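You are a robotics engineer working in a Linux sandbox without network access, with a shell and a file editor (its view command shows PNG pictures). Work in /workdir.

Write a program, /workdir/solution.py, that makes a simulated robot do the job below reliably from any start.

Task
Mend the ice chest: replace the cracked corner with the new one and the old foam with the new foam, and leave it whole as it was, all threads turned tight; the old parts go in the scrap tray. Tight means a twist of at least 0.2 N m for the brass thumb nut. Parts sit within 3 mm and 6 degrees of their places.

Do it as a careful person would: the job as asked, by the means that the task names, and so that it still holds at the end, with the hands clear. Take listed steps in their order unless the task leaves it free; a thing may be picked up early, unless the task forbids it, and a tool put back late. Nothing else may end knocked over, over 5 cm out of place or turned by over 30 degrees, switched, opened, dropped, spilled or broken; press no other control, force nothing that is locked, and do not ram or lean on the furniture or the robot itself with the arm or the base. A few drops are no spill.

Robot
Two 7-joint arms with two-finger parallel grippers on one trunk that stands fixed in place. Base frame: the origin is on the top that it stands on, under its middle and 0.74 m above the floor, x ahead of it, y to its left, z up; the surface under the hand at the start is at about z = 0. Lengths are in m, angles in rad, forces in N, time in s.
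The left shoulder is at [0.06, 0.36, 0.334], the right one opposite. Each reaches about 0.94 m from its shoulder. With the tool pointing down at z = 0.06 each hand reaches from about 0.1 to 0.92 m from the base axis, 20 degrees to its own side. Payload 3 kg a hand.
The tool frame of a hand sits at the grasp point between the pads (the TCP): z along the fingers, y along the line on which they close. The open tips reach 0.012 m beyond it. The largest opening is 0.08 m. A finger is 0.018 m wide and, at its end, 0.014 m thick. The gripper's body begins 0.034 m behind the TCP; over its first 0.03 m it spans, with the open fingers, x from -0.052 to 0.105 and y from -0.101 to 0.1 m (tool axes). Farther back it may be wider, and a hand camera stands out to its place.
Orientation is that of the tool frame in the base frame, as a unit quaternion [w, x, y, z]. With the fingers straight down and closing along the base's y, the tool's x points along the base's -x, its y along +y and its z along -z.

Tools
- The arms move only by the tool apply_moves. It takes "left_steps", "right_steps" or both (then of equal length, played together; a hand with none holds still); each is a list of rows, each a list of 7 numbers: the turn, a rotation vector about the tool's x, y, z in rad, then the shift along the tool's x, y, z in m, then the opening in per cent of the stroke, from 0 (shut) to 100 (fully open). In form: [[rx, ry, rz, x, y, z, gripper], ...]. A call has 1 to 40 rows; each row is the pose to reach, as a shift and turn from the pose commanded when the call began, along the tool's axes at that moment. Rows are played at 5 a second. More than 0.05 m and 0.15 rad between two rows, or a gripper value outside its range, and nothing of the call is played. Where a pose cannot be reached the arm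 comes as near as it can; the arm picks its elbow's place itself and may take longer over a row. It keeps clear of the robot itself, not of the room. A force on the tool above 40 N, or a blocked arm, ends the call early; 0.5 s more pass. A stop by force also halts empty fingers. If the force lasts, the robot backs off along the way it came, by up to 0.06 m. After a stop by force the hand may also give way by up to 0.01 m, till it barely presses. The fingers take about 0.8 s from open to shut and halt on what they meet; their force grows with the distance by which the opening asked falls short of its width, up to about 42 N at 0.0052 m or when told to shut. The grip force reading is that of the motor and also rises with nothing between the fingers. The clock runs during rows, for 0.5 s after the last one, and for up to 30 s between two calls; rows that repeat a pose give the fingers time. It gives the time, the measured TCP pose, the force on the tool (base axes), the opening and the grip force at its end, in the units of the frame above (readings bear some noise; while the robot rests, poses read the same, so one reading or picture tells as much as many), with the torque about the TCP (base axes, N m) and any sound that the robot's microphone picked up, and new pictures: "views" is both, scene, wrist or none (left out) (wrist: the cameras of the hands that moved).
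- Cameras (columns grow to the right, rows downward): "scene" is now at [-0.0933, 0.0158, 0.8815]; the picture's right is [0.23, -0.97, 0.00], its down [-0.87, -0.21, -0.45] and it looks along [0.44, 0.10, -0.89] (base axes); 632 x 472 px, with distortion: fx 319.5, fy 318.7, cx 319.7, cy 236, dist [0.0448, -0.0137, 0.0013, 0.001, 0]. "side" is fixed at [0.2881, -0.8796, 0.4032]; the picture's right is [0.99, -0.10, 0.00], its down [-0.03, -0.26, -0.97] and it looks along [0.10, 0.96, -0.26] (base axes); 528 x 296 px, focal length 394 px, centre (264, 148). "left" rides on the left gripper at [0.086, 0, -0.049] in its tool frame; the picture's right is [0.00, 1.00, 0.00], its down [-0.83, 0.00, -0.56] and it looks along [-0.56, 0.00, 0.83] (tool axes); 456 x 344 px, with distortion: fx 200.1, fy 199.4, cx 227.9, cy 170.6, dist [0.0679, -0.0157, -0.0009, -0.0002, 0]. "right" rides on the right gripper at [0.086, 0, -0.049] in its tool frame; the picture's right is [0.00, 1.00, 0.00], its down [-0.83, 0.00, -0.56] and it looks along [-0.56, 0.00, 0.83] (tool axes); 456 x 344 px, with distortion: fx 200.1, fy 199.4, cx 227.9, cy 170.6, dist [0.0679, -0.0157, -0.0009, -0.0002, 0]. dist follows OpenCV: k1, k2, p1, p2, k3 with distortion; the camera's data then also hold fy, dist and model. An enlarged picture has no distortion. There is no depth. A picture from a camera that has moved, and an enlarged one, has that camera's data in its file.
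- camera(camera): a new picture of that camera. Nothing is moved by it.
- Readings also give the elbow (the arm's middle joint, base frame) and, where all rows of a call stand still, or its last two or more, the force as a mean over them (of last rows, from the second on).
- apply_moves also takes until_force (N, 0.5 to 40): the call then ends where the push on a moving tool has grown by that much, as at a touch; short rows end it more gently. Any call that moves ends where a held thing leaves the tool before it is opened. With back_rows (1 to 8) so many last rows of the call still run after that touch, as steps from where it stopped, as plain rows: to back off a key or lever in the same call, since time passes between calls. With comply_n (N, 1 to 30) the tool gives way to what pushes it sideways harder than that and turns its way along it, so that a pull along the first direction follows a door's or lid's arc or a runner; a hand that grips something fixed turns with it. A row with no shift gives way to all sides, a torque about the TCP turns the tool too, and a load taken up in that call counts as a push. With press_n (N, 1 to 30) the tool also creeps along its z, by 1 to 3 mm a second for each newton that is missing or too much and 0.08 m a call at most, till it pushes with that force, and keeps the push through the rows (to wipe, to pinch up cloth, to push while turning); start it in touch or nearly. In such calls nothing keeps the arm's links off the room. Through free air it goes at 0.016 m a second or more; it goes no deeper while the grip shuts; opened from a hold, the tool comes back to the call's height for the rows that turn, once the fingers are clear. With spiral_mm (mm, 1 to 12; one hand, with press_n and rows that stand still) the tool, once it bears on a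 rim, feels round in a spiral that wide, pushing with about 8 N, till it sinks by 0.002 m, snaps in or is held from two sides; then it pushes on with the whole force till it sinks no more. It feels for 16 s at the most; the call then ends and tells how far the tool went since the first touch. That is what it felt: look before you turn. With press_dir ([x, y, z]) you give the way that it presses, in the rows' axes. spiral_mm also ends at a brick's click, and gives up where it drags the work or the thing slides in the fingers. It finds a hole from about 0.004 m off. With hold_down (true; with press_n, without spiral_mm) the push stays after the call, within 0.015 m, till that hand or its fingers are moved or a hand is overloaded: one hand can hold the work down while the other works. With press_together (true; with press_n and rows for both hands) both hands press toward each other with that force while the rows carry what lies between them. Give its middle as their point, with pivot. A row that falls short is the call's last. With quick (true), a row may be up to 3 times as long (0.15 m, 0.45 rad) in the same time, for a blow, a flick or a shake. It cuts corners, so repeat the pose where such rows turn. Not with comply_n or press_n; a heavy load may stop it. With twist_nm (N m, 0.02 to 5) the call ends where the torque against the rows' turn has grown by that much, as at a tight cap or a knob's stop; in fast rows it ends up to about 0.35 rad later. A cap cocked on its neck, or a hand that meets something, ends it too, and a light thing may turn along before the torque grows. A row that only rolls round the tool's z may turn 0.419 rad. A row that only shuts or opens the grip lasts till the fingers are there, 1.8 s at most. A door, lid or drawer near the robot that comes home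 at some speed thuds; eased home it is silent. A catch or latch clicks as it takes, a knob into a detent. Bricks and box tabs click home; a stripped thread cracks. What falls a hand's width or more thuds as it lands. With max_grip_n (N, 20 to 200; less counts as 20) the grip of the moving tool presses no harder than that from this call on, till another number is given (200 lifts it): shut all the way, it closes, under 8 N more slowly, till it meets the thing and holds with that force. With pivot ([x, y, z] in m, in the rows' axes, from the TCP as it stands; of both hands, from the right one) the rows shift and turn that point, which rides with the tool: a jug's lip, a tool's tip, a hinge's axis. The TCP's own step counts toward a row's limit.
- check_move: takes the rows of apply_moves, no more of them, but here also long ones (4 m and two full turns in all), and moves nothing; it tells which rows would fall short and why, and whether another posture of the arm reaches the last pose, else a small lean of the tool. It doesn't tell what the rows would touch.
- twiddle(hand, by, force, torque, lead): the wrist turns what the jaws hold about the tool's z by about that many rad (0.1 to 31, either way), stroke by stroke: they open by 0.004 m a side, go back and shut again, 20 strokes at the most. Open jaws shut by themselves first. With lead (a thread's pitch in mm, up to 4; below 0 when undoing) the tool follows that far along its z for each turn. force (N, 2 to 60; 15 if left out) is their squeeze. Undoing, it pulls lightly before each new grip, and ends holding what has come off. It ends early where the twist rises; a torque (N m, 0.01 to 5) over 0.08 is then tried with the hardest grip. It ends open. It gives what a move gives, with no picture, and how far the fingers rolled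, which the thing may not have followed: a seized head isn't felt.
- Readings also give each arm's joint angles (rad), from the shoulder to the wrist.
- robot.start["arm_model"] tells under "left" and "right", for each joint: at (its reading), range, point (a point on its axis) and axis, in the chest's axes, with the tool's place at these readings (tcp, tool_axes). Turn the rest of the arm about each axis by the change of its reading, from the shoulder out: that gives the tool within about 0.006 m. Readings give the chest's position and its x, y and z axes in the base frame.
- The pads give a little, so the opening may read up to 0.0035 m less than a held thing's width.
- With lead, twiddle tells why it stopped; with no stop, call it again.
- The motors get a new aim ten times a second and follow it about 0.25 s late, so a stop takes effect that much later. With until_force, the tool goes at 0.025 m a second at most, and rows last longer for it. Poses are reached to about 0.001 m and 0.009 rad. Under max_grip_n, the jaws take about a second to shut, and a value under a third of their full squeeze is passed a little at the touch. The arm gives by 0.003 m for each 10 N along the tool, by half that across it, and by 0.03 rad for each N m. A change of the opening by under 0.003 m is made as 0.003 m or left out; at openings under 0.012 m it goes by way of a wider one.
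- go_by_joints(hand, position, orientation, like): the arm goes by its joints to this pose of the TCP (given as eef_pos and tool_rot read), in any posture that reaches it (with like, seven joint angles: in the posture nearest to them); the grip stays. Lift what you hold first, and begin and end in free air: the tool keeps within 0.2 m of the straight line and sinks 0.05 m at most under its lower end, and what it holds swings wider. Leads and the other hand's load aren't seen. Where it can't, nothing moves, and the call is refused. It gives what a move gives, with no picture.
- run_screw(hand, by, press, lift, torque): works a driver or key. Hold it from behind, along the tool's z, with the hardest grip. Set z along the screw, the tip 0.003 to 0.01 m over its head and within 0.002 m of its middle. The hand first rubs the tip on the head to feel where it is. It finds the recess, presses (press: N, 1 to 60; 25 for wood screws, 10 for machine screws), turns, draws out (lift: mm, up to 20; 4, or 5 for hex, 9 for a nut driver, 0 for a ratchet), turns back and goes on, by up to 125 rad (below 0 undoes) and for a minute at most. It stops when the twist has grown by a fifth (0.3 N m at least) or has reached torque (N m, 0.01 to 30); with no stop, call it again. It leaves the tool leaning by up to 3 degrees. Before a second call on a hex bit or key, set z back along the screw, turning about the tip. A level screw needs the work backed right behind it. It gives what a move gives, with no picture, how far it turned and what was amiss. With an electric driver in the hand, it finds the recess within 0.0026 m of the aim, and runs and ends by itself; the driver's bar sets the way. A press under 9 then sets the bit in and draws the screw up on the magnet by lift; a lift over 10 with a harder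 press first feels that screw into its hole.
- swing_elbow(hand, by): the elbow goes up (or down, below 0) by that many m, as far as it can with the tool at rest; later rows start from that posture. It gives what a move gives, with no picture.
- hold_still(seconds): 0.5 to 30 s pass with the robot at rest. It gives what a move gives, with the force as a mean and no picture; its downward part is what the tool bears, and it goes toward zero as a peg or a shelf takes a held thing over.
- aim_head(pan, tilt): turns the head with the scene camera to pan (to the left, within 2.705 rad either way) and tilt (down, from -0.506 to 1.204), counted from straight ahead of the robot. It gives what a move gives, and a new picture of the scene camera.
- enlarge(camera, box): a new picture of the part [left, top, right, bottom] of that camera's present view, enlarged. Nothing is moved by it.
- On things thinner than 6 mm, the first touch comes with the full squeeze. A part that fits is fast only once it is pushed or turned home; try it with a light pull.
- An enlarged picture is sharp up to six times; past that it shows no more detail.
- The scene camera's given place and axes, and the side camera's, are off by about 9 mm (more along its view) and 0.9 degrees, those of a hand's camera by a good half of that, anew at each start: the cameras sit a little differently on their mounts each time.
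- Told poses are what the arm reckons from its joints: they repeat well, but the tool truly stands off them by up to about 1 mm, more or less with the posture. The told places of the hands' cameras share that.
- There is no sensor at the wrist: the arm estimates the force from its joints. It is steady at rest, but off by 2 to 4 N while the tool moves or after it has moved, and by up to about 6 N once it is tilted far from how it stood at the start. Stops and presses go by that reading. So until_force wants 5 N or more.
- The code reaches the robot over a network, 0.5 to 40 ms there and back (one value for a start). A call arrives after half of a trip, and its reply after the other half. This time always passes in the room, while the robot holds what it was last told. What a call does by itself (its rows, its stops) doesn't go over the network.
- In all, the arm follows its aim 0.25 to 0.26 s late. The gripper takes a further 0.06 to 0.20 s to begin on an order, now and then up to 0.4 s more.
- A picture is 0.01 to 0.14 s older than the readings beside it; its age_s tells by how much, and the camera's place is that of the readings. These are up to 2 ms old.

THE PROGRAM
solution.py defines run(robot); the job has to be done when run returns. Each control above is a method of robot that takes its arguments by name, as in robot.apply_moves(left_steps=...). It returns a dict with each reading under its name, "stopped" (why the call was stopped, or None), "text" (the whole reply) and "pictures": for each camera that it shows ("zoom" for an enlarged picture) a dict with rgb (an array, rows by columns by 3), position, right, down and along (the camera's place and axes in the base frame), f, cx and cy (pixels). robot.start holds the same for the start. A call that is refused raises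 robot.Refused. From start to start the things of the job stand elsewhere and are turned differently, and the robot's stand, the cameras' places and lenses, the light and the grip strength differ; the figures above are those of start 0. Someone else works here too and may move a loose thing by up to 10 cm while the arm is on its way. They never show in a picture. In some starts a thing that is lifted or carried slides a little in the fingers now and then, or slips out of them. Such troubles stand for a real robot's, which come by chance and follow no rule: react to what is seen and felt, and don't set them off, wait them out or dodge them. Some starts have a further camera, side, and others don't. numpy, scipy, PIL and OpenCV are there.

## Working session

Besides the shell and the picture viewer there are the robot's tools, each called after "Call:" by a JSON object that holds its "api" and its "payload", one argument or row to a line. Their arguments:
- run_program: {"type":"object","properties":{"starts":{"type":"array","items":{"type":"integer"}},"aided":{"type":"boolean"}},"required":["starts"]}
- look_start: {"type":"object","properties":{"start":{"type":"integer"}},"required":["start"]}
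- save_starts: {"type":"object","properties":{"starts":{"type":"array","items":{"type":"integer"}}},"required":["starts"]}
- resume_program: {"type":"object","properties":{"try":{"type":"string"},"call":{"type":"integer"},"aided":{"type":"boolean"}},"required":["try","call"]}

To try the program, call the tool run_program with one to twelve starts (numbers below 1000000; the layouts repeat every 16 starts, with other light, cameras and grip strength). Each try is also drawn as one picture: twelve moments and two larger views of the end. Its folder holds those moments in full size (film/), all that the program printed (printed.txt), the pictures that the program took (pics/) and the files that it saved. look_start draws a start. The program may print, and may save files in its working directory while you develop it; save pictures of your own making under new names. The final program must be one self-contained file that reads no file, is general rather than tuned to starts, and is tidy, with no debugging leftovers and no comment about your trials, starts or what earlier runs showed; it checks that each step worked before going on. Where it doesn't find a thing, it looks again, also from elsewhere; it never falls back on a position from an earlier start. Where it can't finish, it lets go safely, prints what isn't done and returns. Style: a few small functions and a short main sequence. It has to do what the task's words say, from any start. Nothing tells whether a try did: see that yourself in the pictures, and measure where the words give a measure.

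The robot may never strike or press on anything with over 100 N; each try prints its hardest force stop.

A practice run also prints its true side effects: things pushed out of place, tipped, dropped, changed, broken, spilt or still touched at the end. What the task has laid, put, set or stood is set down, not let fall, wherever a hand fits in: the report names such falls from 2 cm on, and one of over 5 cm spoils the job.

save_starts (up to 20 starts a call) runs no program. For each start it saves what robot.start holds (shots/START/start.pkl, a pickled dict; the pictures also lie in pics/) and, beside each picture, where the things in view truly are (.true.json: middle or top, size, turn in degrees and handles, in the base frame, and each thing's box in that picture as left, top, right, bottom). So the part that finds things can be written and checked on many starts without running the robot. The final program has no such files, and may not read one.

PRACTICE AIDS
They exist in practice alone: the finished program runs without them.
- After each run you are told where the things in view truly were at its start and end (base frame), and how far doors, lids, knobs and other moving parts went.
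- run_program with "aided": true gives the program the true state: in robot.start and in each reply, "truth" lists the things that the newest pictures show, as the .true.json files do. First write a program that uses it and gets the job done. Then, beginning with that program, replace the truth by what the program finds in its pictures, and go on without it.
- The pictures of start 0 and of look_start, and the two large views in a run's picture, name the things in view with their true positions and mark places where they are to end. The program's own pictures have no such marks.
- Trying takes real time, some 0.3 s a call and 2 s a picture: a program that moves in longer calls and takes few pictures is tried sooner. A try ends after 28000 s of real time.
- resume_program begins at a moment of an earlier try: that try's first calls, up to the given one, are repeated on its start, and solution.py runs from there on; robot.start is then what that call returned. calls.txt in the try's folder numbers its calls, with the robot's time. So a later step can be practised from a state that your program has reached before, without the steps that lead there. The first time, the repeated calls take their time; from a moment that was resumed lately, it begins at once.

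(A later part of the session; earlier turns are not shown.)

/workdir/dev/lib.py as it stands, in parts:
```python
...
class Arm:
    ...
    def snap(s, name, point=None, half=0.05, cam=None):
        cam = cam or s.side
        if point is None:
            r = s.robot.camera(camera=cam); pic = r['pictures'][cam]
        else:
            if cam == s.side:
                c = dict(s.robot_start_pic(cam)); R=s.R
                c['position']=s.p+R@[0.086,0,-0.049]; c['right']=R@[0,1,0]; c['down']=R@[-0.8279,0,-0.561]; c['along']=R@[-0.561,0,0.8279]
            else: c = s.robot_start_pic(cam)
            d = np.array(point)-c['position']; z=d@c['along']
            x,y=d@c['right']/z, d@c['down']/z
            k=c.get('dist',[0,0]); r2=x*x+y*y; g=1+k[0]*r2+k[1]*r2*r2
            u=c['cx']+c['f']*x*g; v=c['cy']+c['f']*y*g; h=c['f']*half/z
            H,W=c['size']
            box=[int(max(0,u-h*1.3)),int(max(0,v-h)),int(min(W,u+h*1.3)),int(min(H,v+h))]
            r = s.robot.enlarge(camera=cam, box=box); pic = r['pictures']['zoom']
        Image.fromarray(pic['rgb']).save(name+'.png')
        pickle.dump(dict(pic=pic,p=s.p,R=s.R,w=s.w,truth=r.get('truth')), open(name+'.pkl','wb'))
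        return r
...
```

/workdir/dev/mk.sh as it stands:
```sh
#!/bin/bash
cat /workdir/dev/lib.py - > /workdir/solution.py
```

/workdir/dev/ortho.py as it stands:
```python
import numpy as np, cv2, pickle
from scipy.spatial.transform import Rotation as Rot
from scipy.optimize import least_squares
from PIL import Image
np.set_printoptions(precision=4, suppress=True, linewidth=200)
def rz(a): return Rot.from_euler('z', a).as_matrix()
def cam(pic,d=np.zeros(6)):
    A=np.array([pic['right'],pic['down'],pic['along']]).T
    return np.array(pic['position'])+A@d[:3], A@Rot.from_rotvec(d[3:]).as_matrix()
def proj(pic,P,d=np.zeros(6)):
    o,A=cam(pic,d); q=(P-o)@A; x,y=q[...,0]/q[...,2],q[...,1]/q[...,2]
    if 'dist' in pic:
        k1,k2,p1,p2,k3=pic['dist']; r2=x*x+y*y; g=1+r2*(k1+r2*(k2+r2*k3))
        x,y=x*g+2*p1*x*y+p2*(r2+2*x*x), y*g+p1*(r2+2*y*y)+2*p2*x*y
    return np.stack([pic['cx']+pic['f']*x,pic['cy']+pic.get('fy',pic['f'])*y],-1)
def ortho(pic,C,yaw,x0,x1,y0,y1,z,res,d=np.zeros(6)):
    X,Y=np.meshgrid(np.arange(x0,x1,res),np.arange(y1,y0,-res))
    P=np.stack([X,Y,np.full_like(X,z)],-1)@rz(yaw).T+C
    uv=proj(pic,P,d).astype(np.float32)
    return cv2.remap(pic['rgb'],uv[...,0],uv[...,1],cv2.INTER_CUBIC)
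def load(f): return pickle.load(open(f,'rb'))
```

View /tmp/a.png

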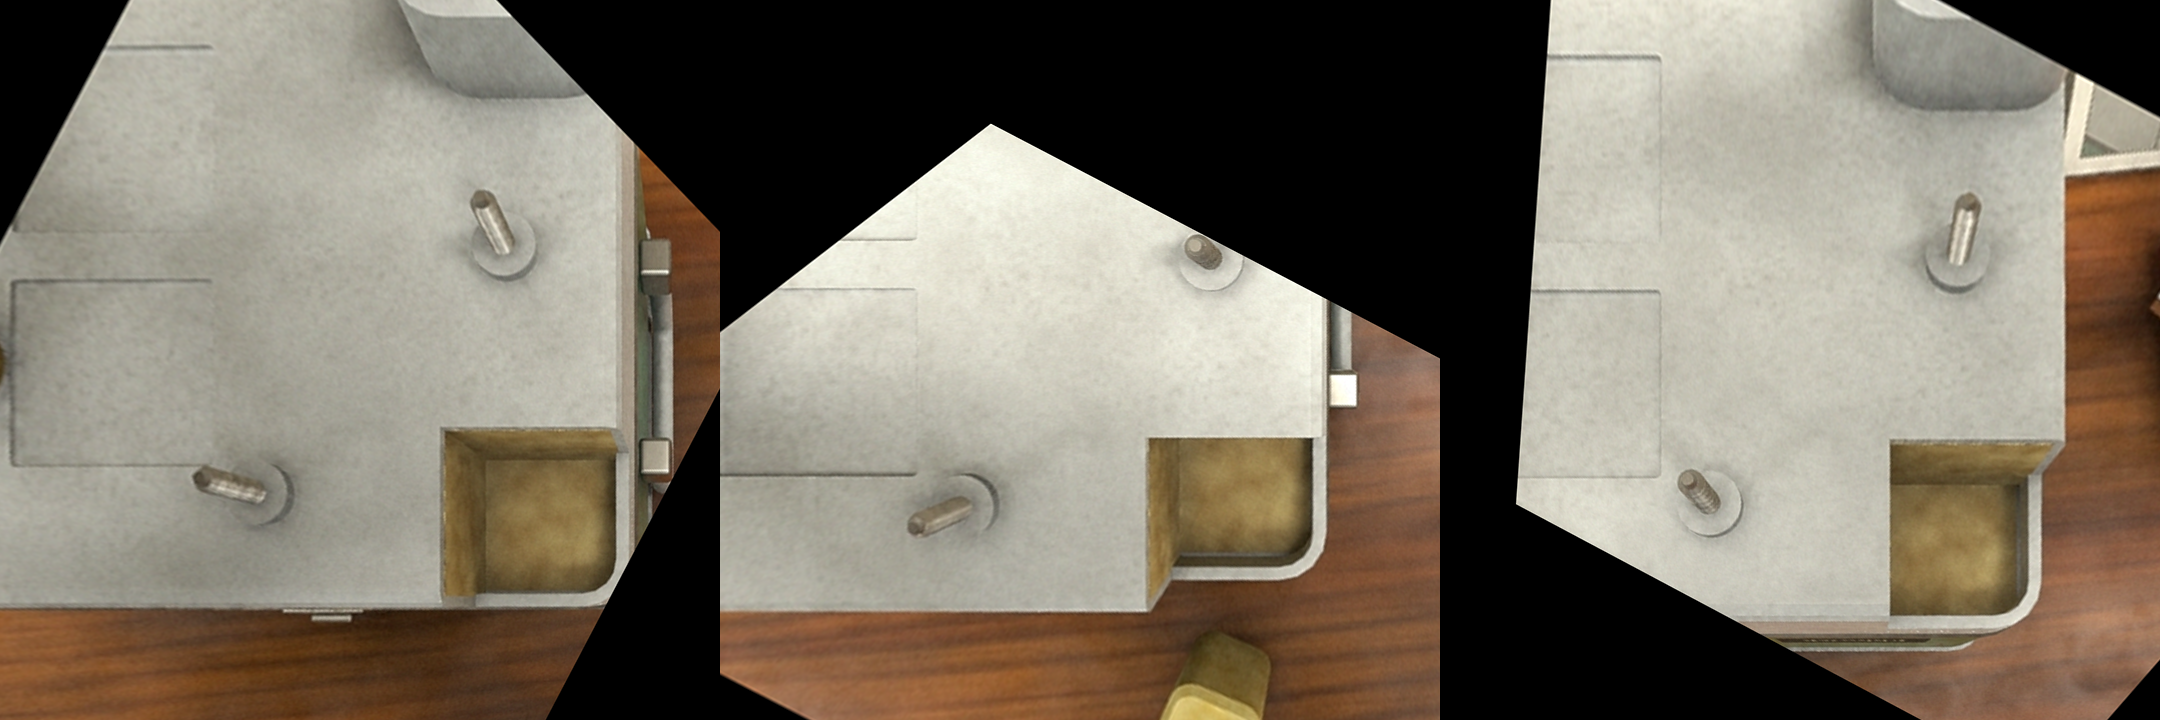

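```bash
cd /workdir; cat > /tmp/ba.py <<'E'
import sys; sys.path.insert(0,'/workdir/dev')
from ortho import *
run='/workdir/runs/005_start0/'
names=['p0','p1','p2','f0','f1','f2','bar0','c0','c1','c2','bar1','bar2','bar3','f3','f4','c4','c5','f5','c3']
pics=[load(run+n+'.pkl')['pic'] for n in names]
C=np.array([0.4055,0.2207,0]); yaw=np.radians(-95)
# initial from the pocket corner
res=0.00025
obs=[(0,442,428),(1,428,437),(2,450,440)]
def W(x,y,z): return C+rz(yaw)@np.array([x,y,z])
uvs=[proj(pics[i],W(-0.02+u*res,0.07-v*res,0.152)) for i,u,v in obs]
obs2=[(0,212,281),(1,197,290),(2,221,291)]
uv2=[proj(pics[i],W(-0.02+u*res,0.07-v*res,0.152)) for i,u,v in obs2]
def r0(x): return np.concatenate([proj(pics[i],np.r_[x[6:8],0.152],x[:6])-uvs[i] for i in range(3)]+[proj(pics[i],np.r_[x[8:10],0.152],x[:6])-uv2[i] for i in range(3)]+[x[:3]/0.005,x[3:6]/0.01])
s=least_squares(r0,np.r_[np.zeros(6),W(0.09,-0.04,0)[:2],W(0.03,0,0)[:2]]); d=s.x[:6]; print(d,s.fun)
def hp(im):
    g=im.astype(np.float32).mean(2); g=np.log(g+5); return cv2.GaussianBlur(g,(0,0),1.2)-cv2.GaussianBlur(g,(0,0),5)
for it in range(3):
    O=[ortho(p,C,yaw,-0.02,0.16,-0.11,0.07,0.152,res,d) for p in pics[:13]]
    H=[hp(o) for o in O]; V=[cv2.erode((o.sum(2)>0).astype(np.uint8),np.ones((21,21)))>0 for o in O]
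    M=[]
    for x,y in [(0.033,0.0),(0.033,-0.046),(0.033,0.012),(0.033,0.058),(0.088,-0.039),(0.06,0.02),(0.06,-0.02),(0.01,-0.02),(0.01,0.03),(0.07,-0.065),(0.11,-0.02),(0.01,-0.065),(0.06,0.045)]:
        u,v=int((x+0.02)/res),int((0.07-y)/res); h=36;m=10
        for i in range(13):
            for j in range(i):
                if min(u,v)<h+m or not V[i][v-h-m:v+h+m,u-h-m:u+h+m].all() or not V[j][v-h:v+h,u-h:u+h].all(): continue
                c=cv2.matchTemplate(H[i][v-h-m:v+h+m,u-h-m:u+h+m],H[j][v-h:v+h,u-h:u+h],cv2.TM_CCOEFF_NORMED)
                a,b=np.unravel_index(c.argmax(),c.shape)
                if c.max()<0.5 or not(0<a<2*m and 0<b<2*m): continue
                sub=lambda l,m_,r:0.5*(l-r)/(l-2*m_+r)
                du=b-m+sub(*c[a,b-1:b+2]); dv=a-m+sub(*c[a-1:a+2,b])
                M.append((i,j,proj(pics[i],W(-0.02+(u+du)*res,0.07-(v+dv)*res,0.152),d),proj(pics[j],W(-0.02+u*res,0.07-v*res,0.152),d)))
    def back(pic,uv,d,z):
        o,A=cam(pic,d); r=A@[(uv[0]-pic['cx'])/pic['f'],(uv[1]-pic['cy'])/pic['f'],1]; return (o+r*(z-o[2])/r[2])[:2]
    def r1(x): return np.concatenate([(back(pics[i],a,x,0.152)-back(pics[j],b,x,0.152))*1000 for i,j,a,b in M]+[x[:3]/0.005*0.3,x[3:6]/0.01*0.3])
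    s=least_squares(r1,d,loss='soft_l1',f_scale=0.2); d=s.x; print(len(M),d,np.median(abs(s.fun)),np.percentile(abs(s.fun),90))
np.save('/tmp/d0.npy',d)
def grid(im,x0,y1,res):
    im=im.copy()
    for k in np.arange(-0.2,0.2,0.01):
        u=int(round((k-x0)/res)); v=int(round((y1-k)/res))
        for k2 in np.arange(-0.2,0.2,0.01):
            v2=int(round((y1-k2)/res))
            if 0<=u<im.shape[1] and 0<=v2<im.shape[0]: cv2.circle(im,(u,v2),1,(255,0,0),-1)
    return im
ims=[grid(ortho(p,C,yaw,-0.02,0.15,-0.10,0.06,0.152,res,d),-0.02,0.06,res) for p in pics[:3]]
Image.fromarray(np.hstack(ims)).save('/tmp/a.png')
E
python3 /tmp/ba.py
```

```text
[ 0.0025 -0.0014 -0.0008 -0.0038  0.0007 -0.0003] [ 0.0674  0.6784  0.2624  0.1516 -0.3617  0.2327 -0.2013  0.2139  0.174  -0.5409  0.0525 -0.7283  0.5052 -0.2844 -0.1567 -0.3756  0.0698 -0.0269]
207 [ 0.0027 -0.001  -0.0019 -0.003   0.0007 -0.0017] 0.3170719053050969 1.1460132952496374
229 [ 0.0029 -0.001  -0.0022 -0.0033 -0.0004 -0.0017] 0.3373683911632036 1.1840975328009593
237 [ 0.0029 -0.0011 -0.0019 -0.0032 -0.0003 -0.0013] 0.36782955842294685 1.20040165417957
```

View /tmp/a.png

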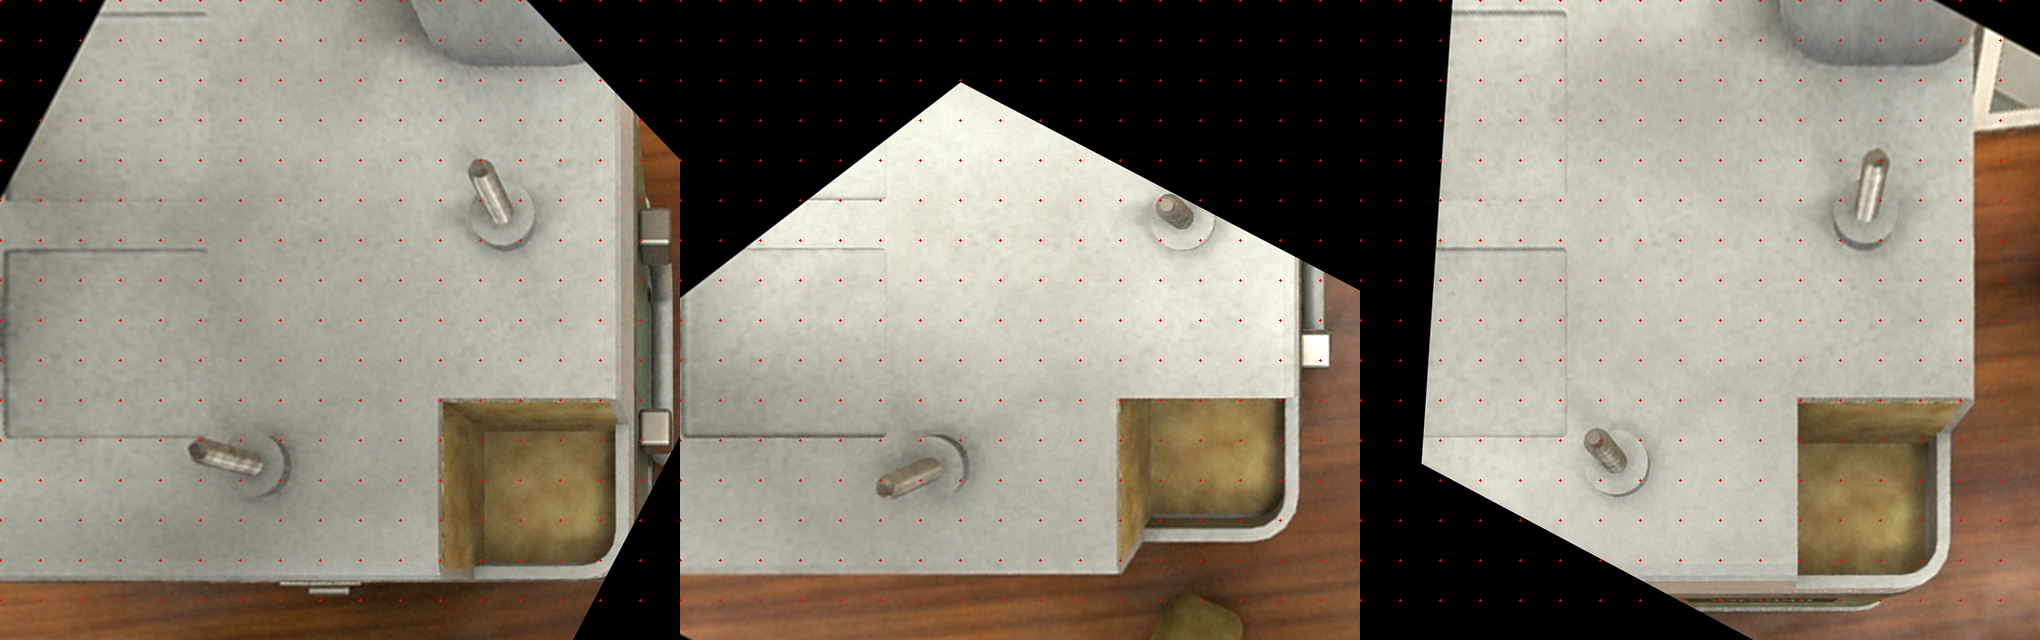

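```bash
cd /workdir; cat > /tmp/m.py <<'E'
import sys; sys.path.insert(0,'/workdir/dev')
from ortho import *
run='/workdir/runs/005_start0/'
d=np.load('/tmp/d0.npy')
C=np.array([0.4055,0.2207,0]); yaw=np.radians(-95)
def tile(n,x0,y1,z,size=0.08,res=0.00016):
    im=ortho(load(run+n+'.pkl')['pic'],C,yaw,x0,x0+size,y1-size,y1,z,res,d)[:500,:500].copy()
    for k in np.arange(-0.2,0.2,0.01):
        u=int(round((k-x0)/res))
        if 0<=u<500: cv2.putText(im,str(int(round(k*1000))),(u,12),0,0.4,(0,255,255),1)
        v=int(round((y1-k)/res))
        if 0<=v<500: cv2.putText(im,str(int(round(k*1000))),(0,v),0,0.4,(0,255,255),1)
        for k2 in np.arange(-0.2,0.2,0.01):
            v2=int(round((y1-k2)/res))
            if 0<=u<500 and 0<=v2<500: cv2.circle(im,(u,v2),1,(255,0,0),-1)
    cv2.putText(im,f'{n} z={z}',(150,490),0,0.6,(0,255,0),2)
    return im
T=[tile('c0',0.065,-0.015,0.177),tile('c1',0.045,0.005,0.155),tile('c1',0.055,0.035,0.164),
   tile('f0',0.065,-0.015,0.172),tile('p0',0.065,-0.015,0.126),tile('p2',0.075,0.095,0.152)]
Image.fromarray(np.vstack([np.hstack(T[:3]),np.hstack(T[3:])])).save('/tmp/a.png')
E
python3 /tmp/m.py
```

```text
(no output)
```

View /tmp/a.png

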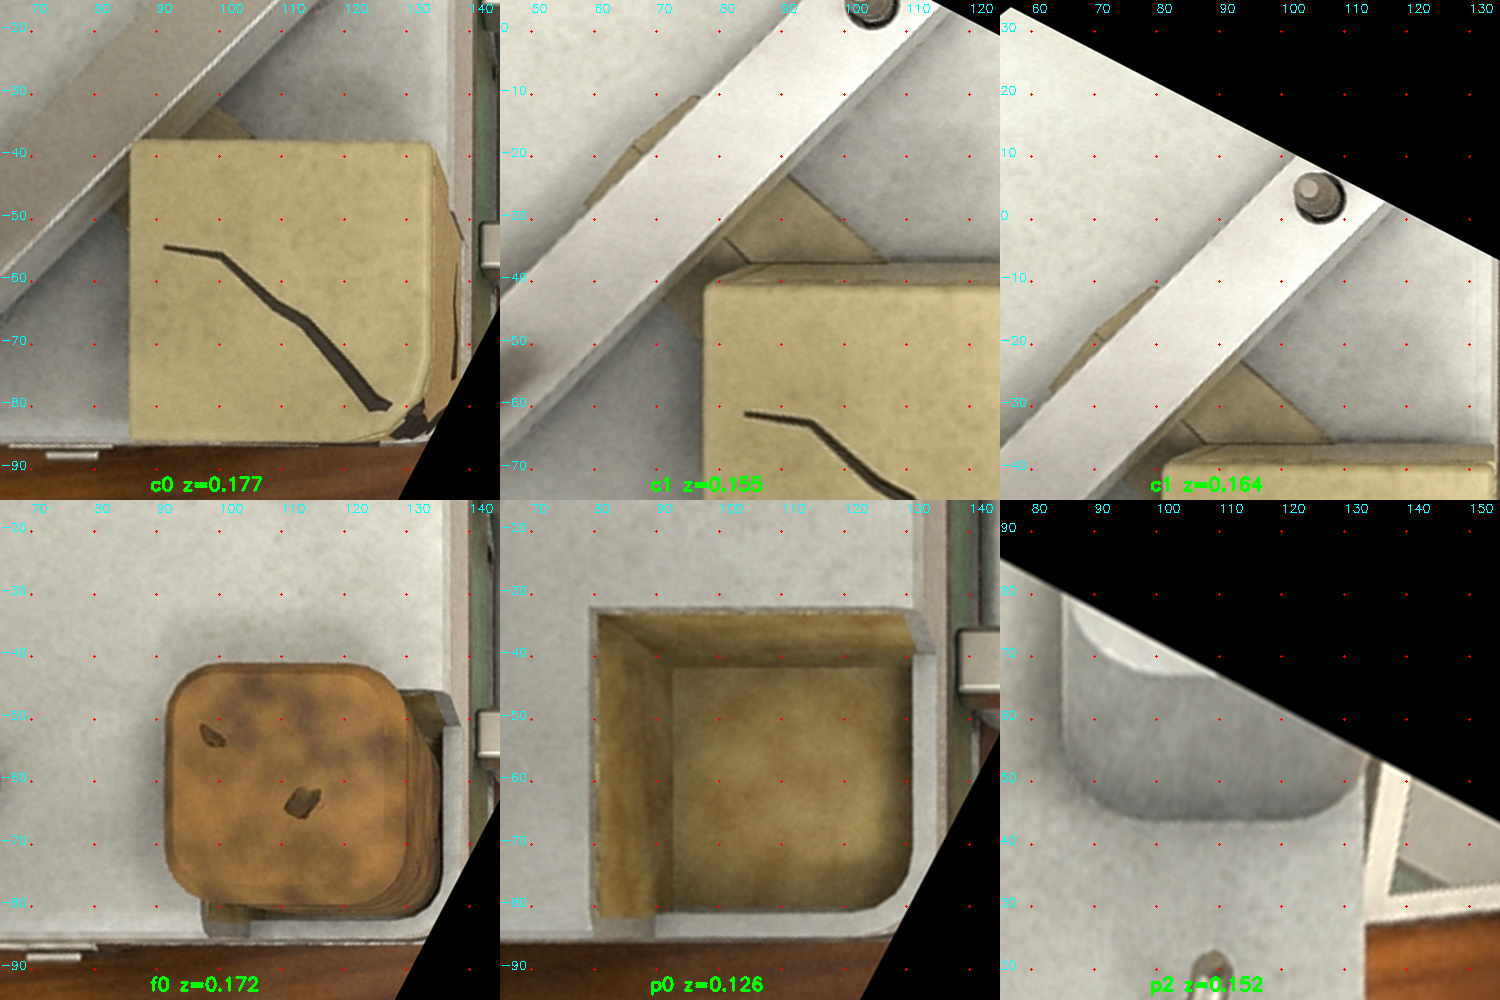

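Call:
{"api": "save_starts", "payload": {
  "starts": [100,101,102,103,104,105,106,107,108,109,110,111,112,113,114,115,116,117,118,119]
}}

```text
shots/100: start.pkl, pics/000_scene.true.json, pics/000_right.true.json, pics/000_left.true.json, pics/000_side.true.json
shots/101: start.pkl, pics/000_scene.true.json, pics/000_right.true.json, pics/000_left.true.json, pics/000_side.true.json
shots/102: start.pkl, pics/000_scene.true.json, pics/000_right.true.json, pics/000_left.true.json, pics/000_side.true.json
shots/103: start.pkl, pics/000_scene.true.json, pics/000_right.true.json, pics/000_left.true.json, pics/000_side.true.json
shots/104: start.pkl, pics/000_scene.true.json, pics/000_right.true.json, pics/000_left.true.json, pics/000_side.true.json
shots/105: start.pkl, pics/000_scene.true.json, pics/000_right.true.json, pics/000_left.true.json, pics/000_side.true.json
shots/106: start.pkl, pics/000_scene.true.json, pics/000_right.true.json, pics/000_left.true.json, pics/000_side.true.json
shots/107: start.pkl, pics/000_scene.true.json, pics/000_right.true.json, pics/000_left.true.json, pics/000_side.true.json
shots/108: start.pkl, pics/000_scene.true.json, pics/000_right.true.json, pics/000_left.true.json, pics/000_side.true.json
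shots/109: start.pkl, pics/000_scene.true.json, pics/000_right.true.json, pics/000_left.true.json, pics/000_side.true.json
shots/110: start.pkl, pics/000_scene.true.json, pics/000_right.true.json, pics/000_left.true.json, pics/000_side.true.json
shots/111: start.pkl, pics/000_scene.true.json, pics/000_right.true.json, pics/000_left.true.json, pics/000_side.true.json
shots/112: start.pkl, pics/000_scene.true.json, pics/000_right.true.json, pics/000_left.true.json, pics/000_side.true.json
shots/113: start.pkl, pics/000_scene.true.json, pics/000_right.true.json, pics/000_left.true.json, pics/000_side.true.json
shots/114: start.pkl, pics/000_scene.true.json, pics/000_right.true.json, pics/000_left.true.json, pics/000_side.true.json
shots/115: start.pkl, pics/000_scene.true.json, pics/000_right.true.json, pics/000_left.true.json, pics/000_side.true.json
shots/116: start.pkl, pics/000_scene.true.json, pics/000_right.true.json, pics/000_left.true.json, pics/000_side.true.json
shots/117: start.pkl, pics/000_scene.true.json, pics/000_right.true.json, pics/000_left.true.json, pics/000_side.true.json
shots/118: start.pkl, pics/000_scene.true.json, pics/000_right.true.json, pics/000_left.true.json, pics/000_side.true.json
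shots/119: start.pkl, pics/000_scene.true.json, pics/000_right.true.json, pics/000_left.true.json, pics/000_side.true.json
```

```bash
cd /workdir; python3 - <<'E'
import sys; sys.path.insert(0,'dev')
from ortho import *
T=[]
for i in list(range(4,16))+list(range(100,120)):
    s=load(f'shots/{i}/start.pkl'); p=s['pictures']['scene']
    im=ortho(p,np.zeros(3),-np.pi/2,-0.52,0.46,-0.05,0.6,0.03,0.0026).copy()
    cv2.putText(im,f"{i} {'S' if 'side' in s['pictures'] else ''}",(5,20),0,0.6,(0,255,0),2); T.append(im)
Image.fromarray(np.vstack([np.hstack(T[k:k+4]) for k in range(0,32,4)])[:, :, :]).resize((1508,2000)).save('/tmp/a.png')
E
```

```text
(no output)
```

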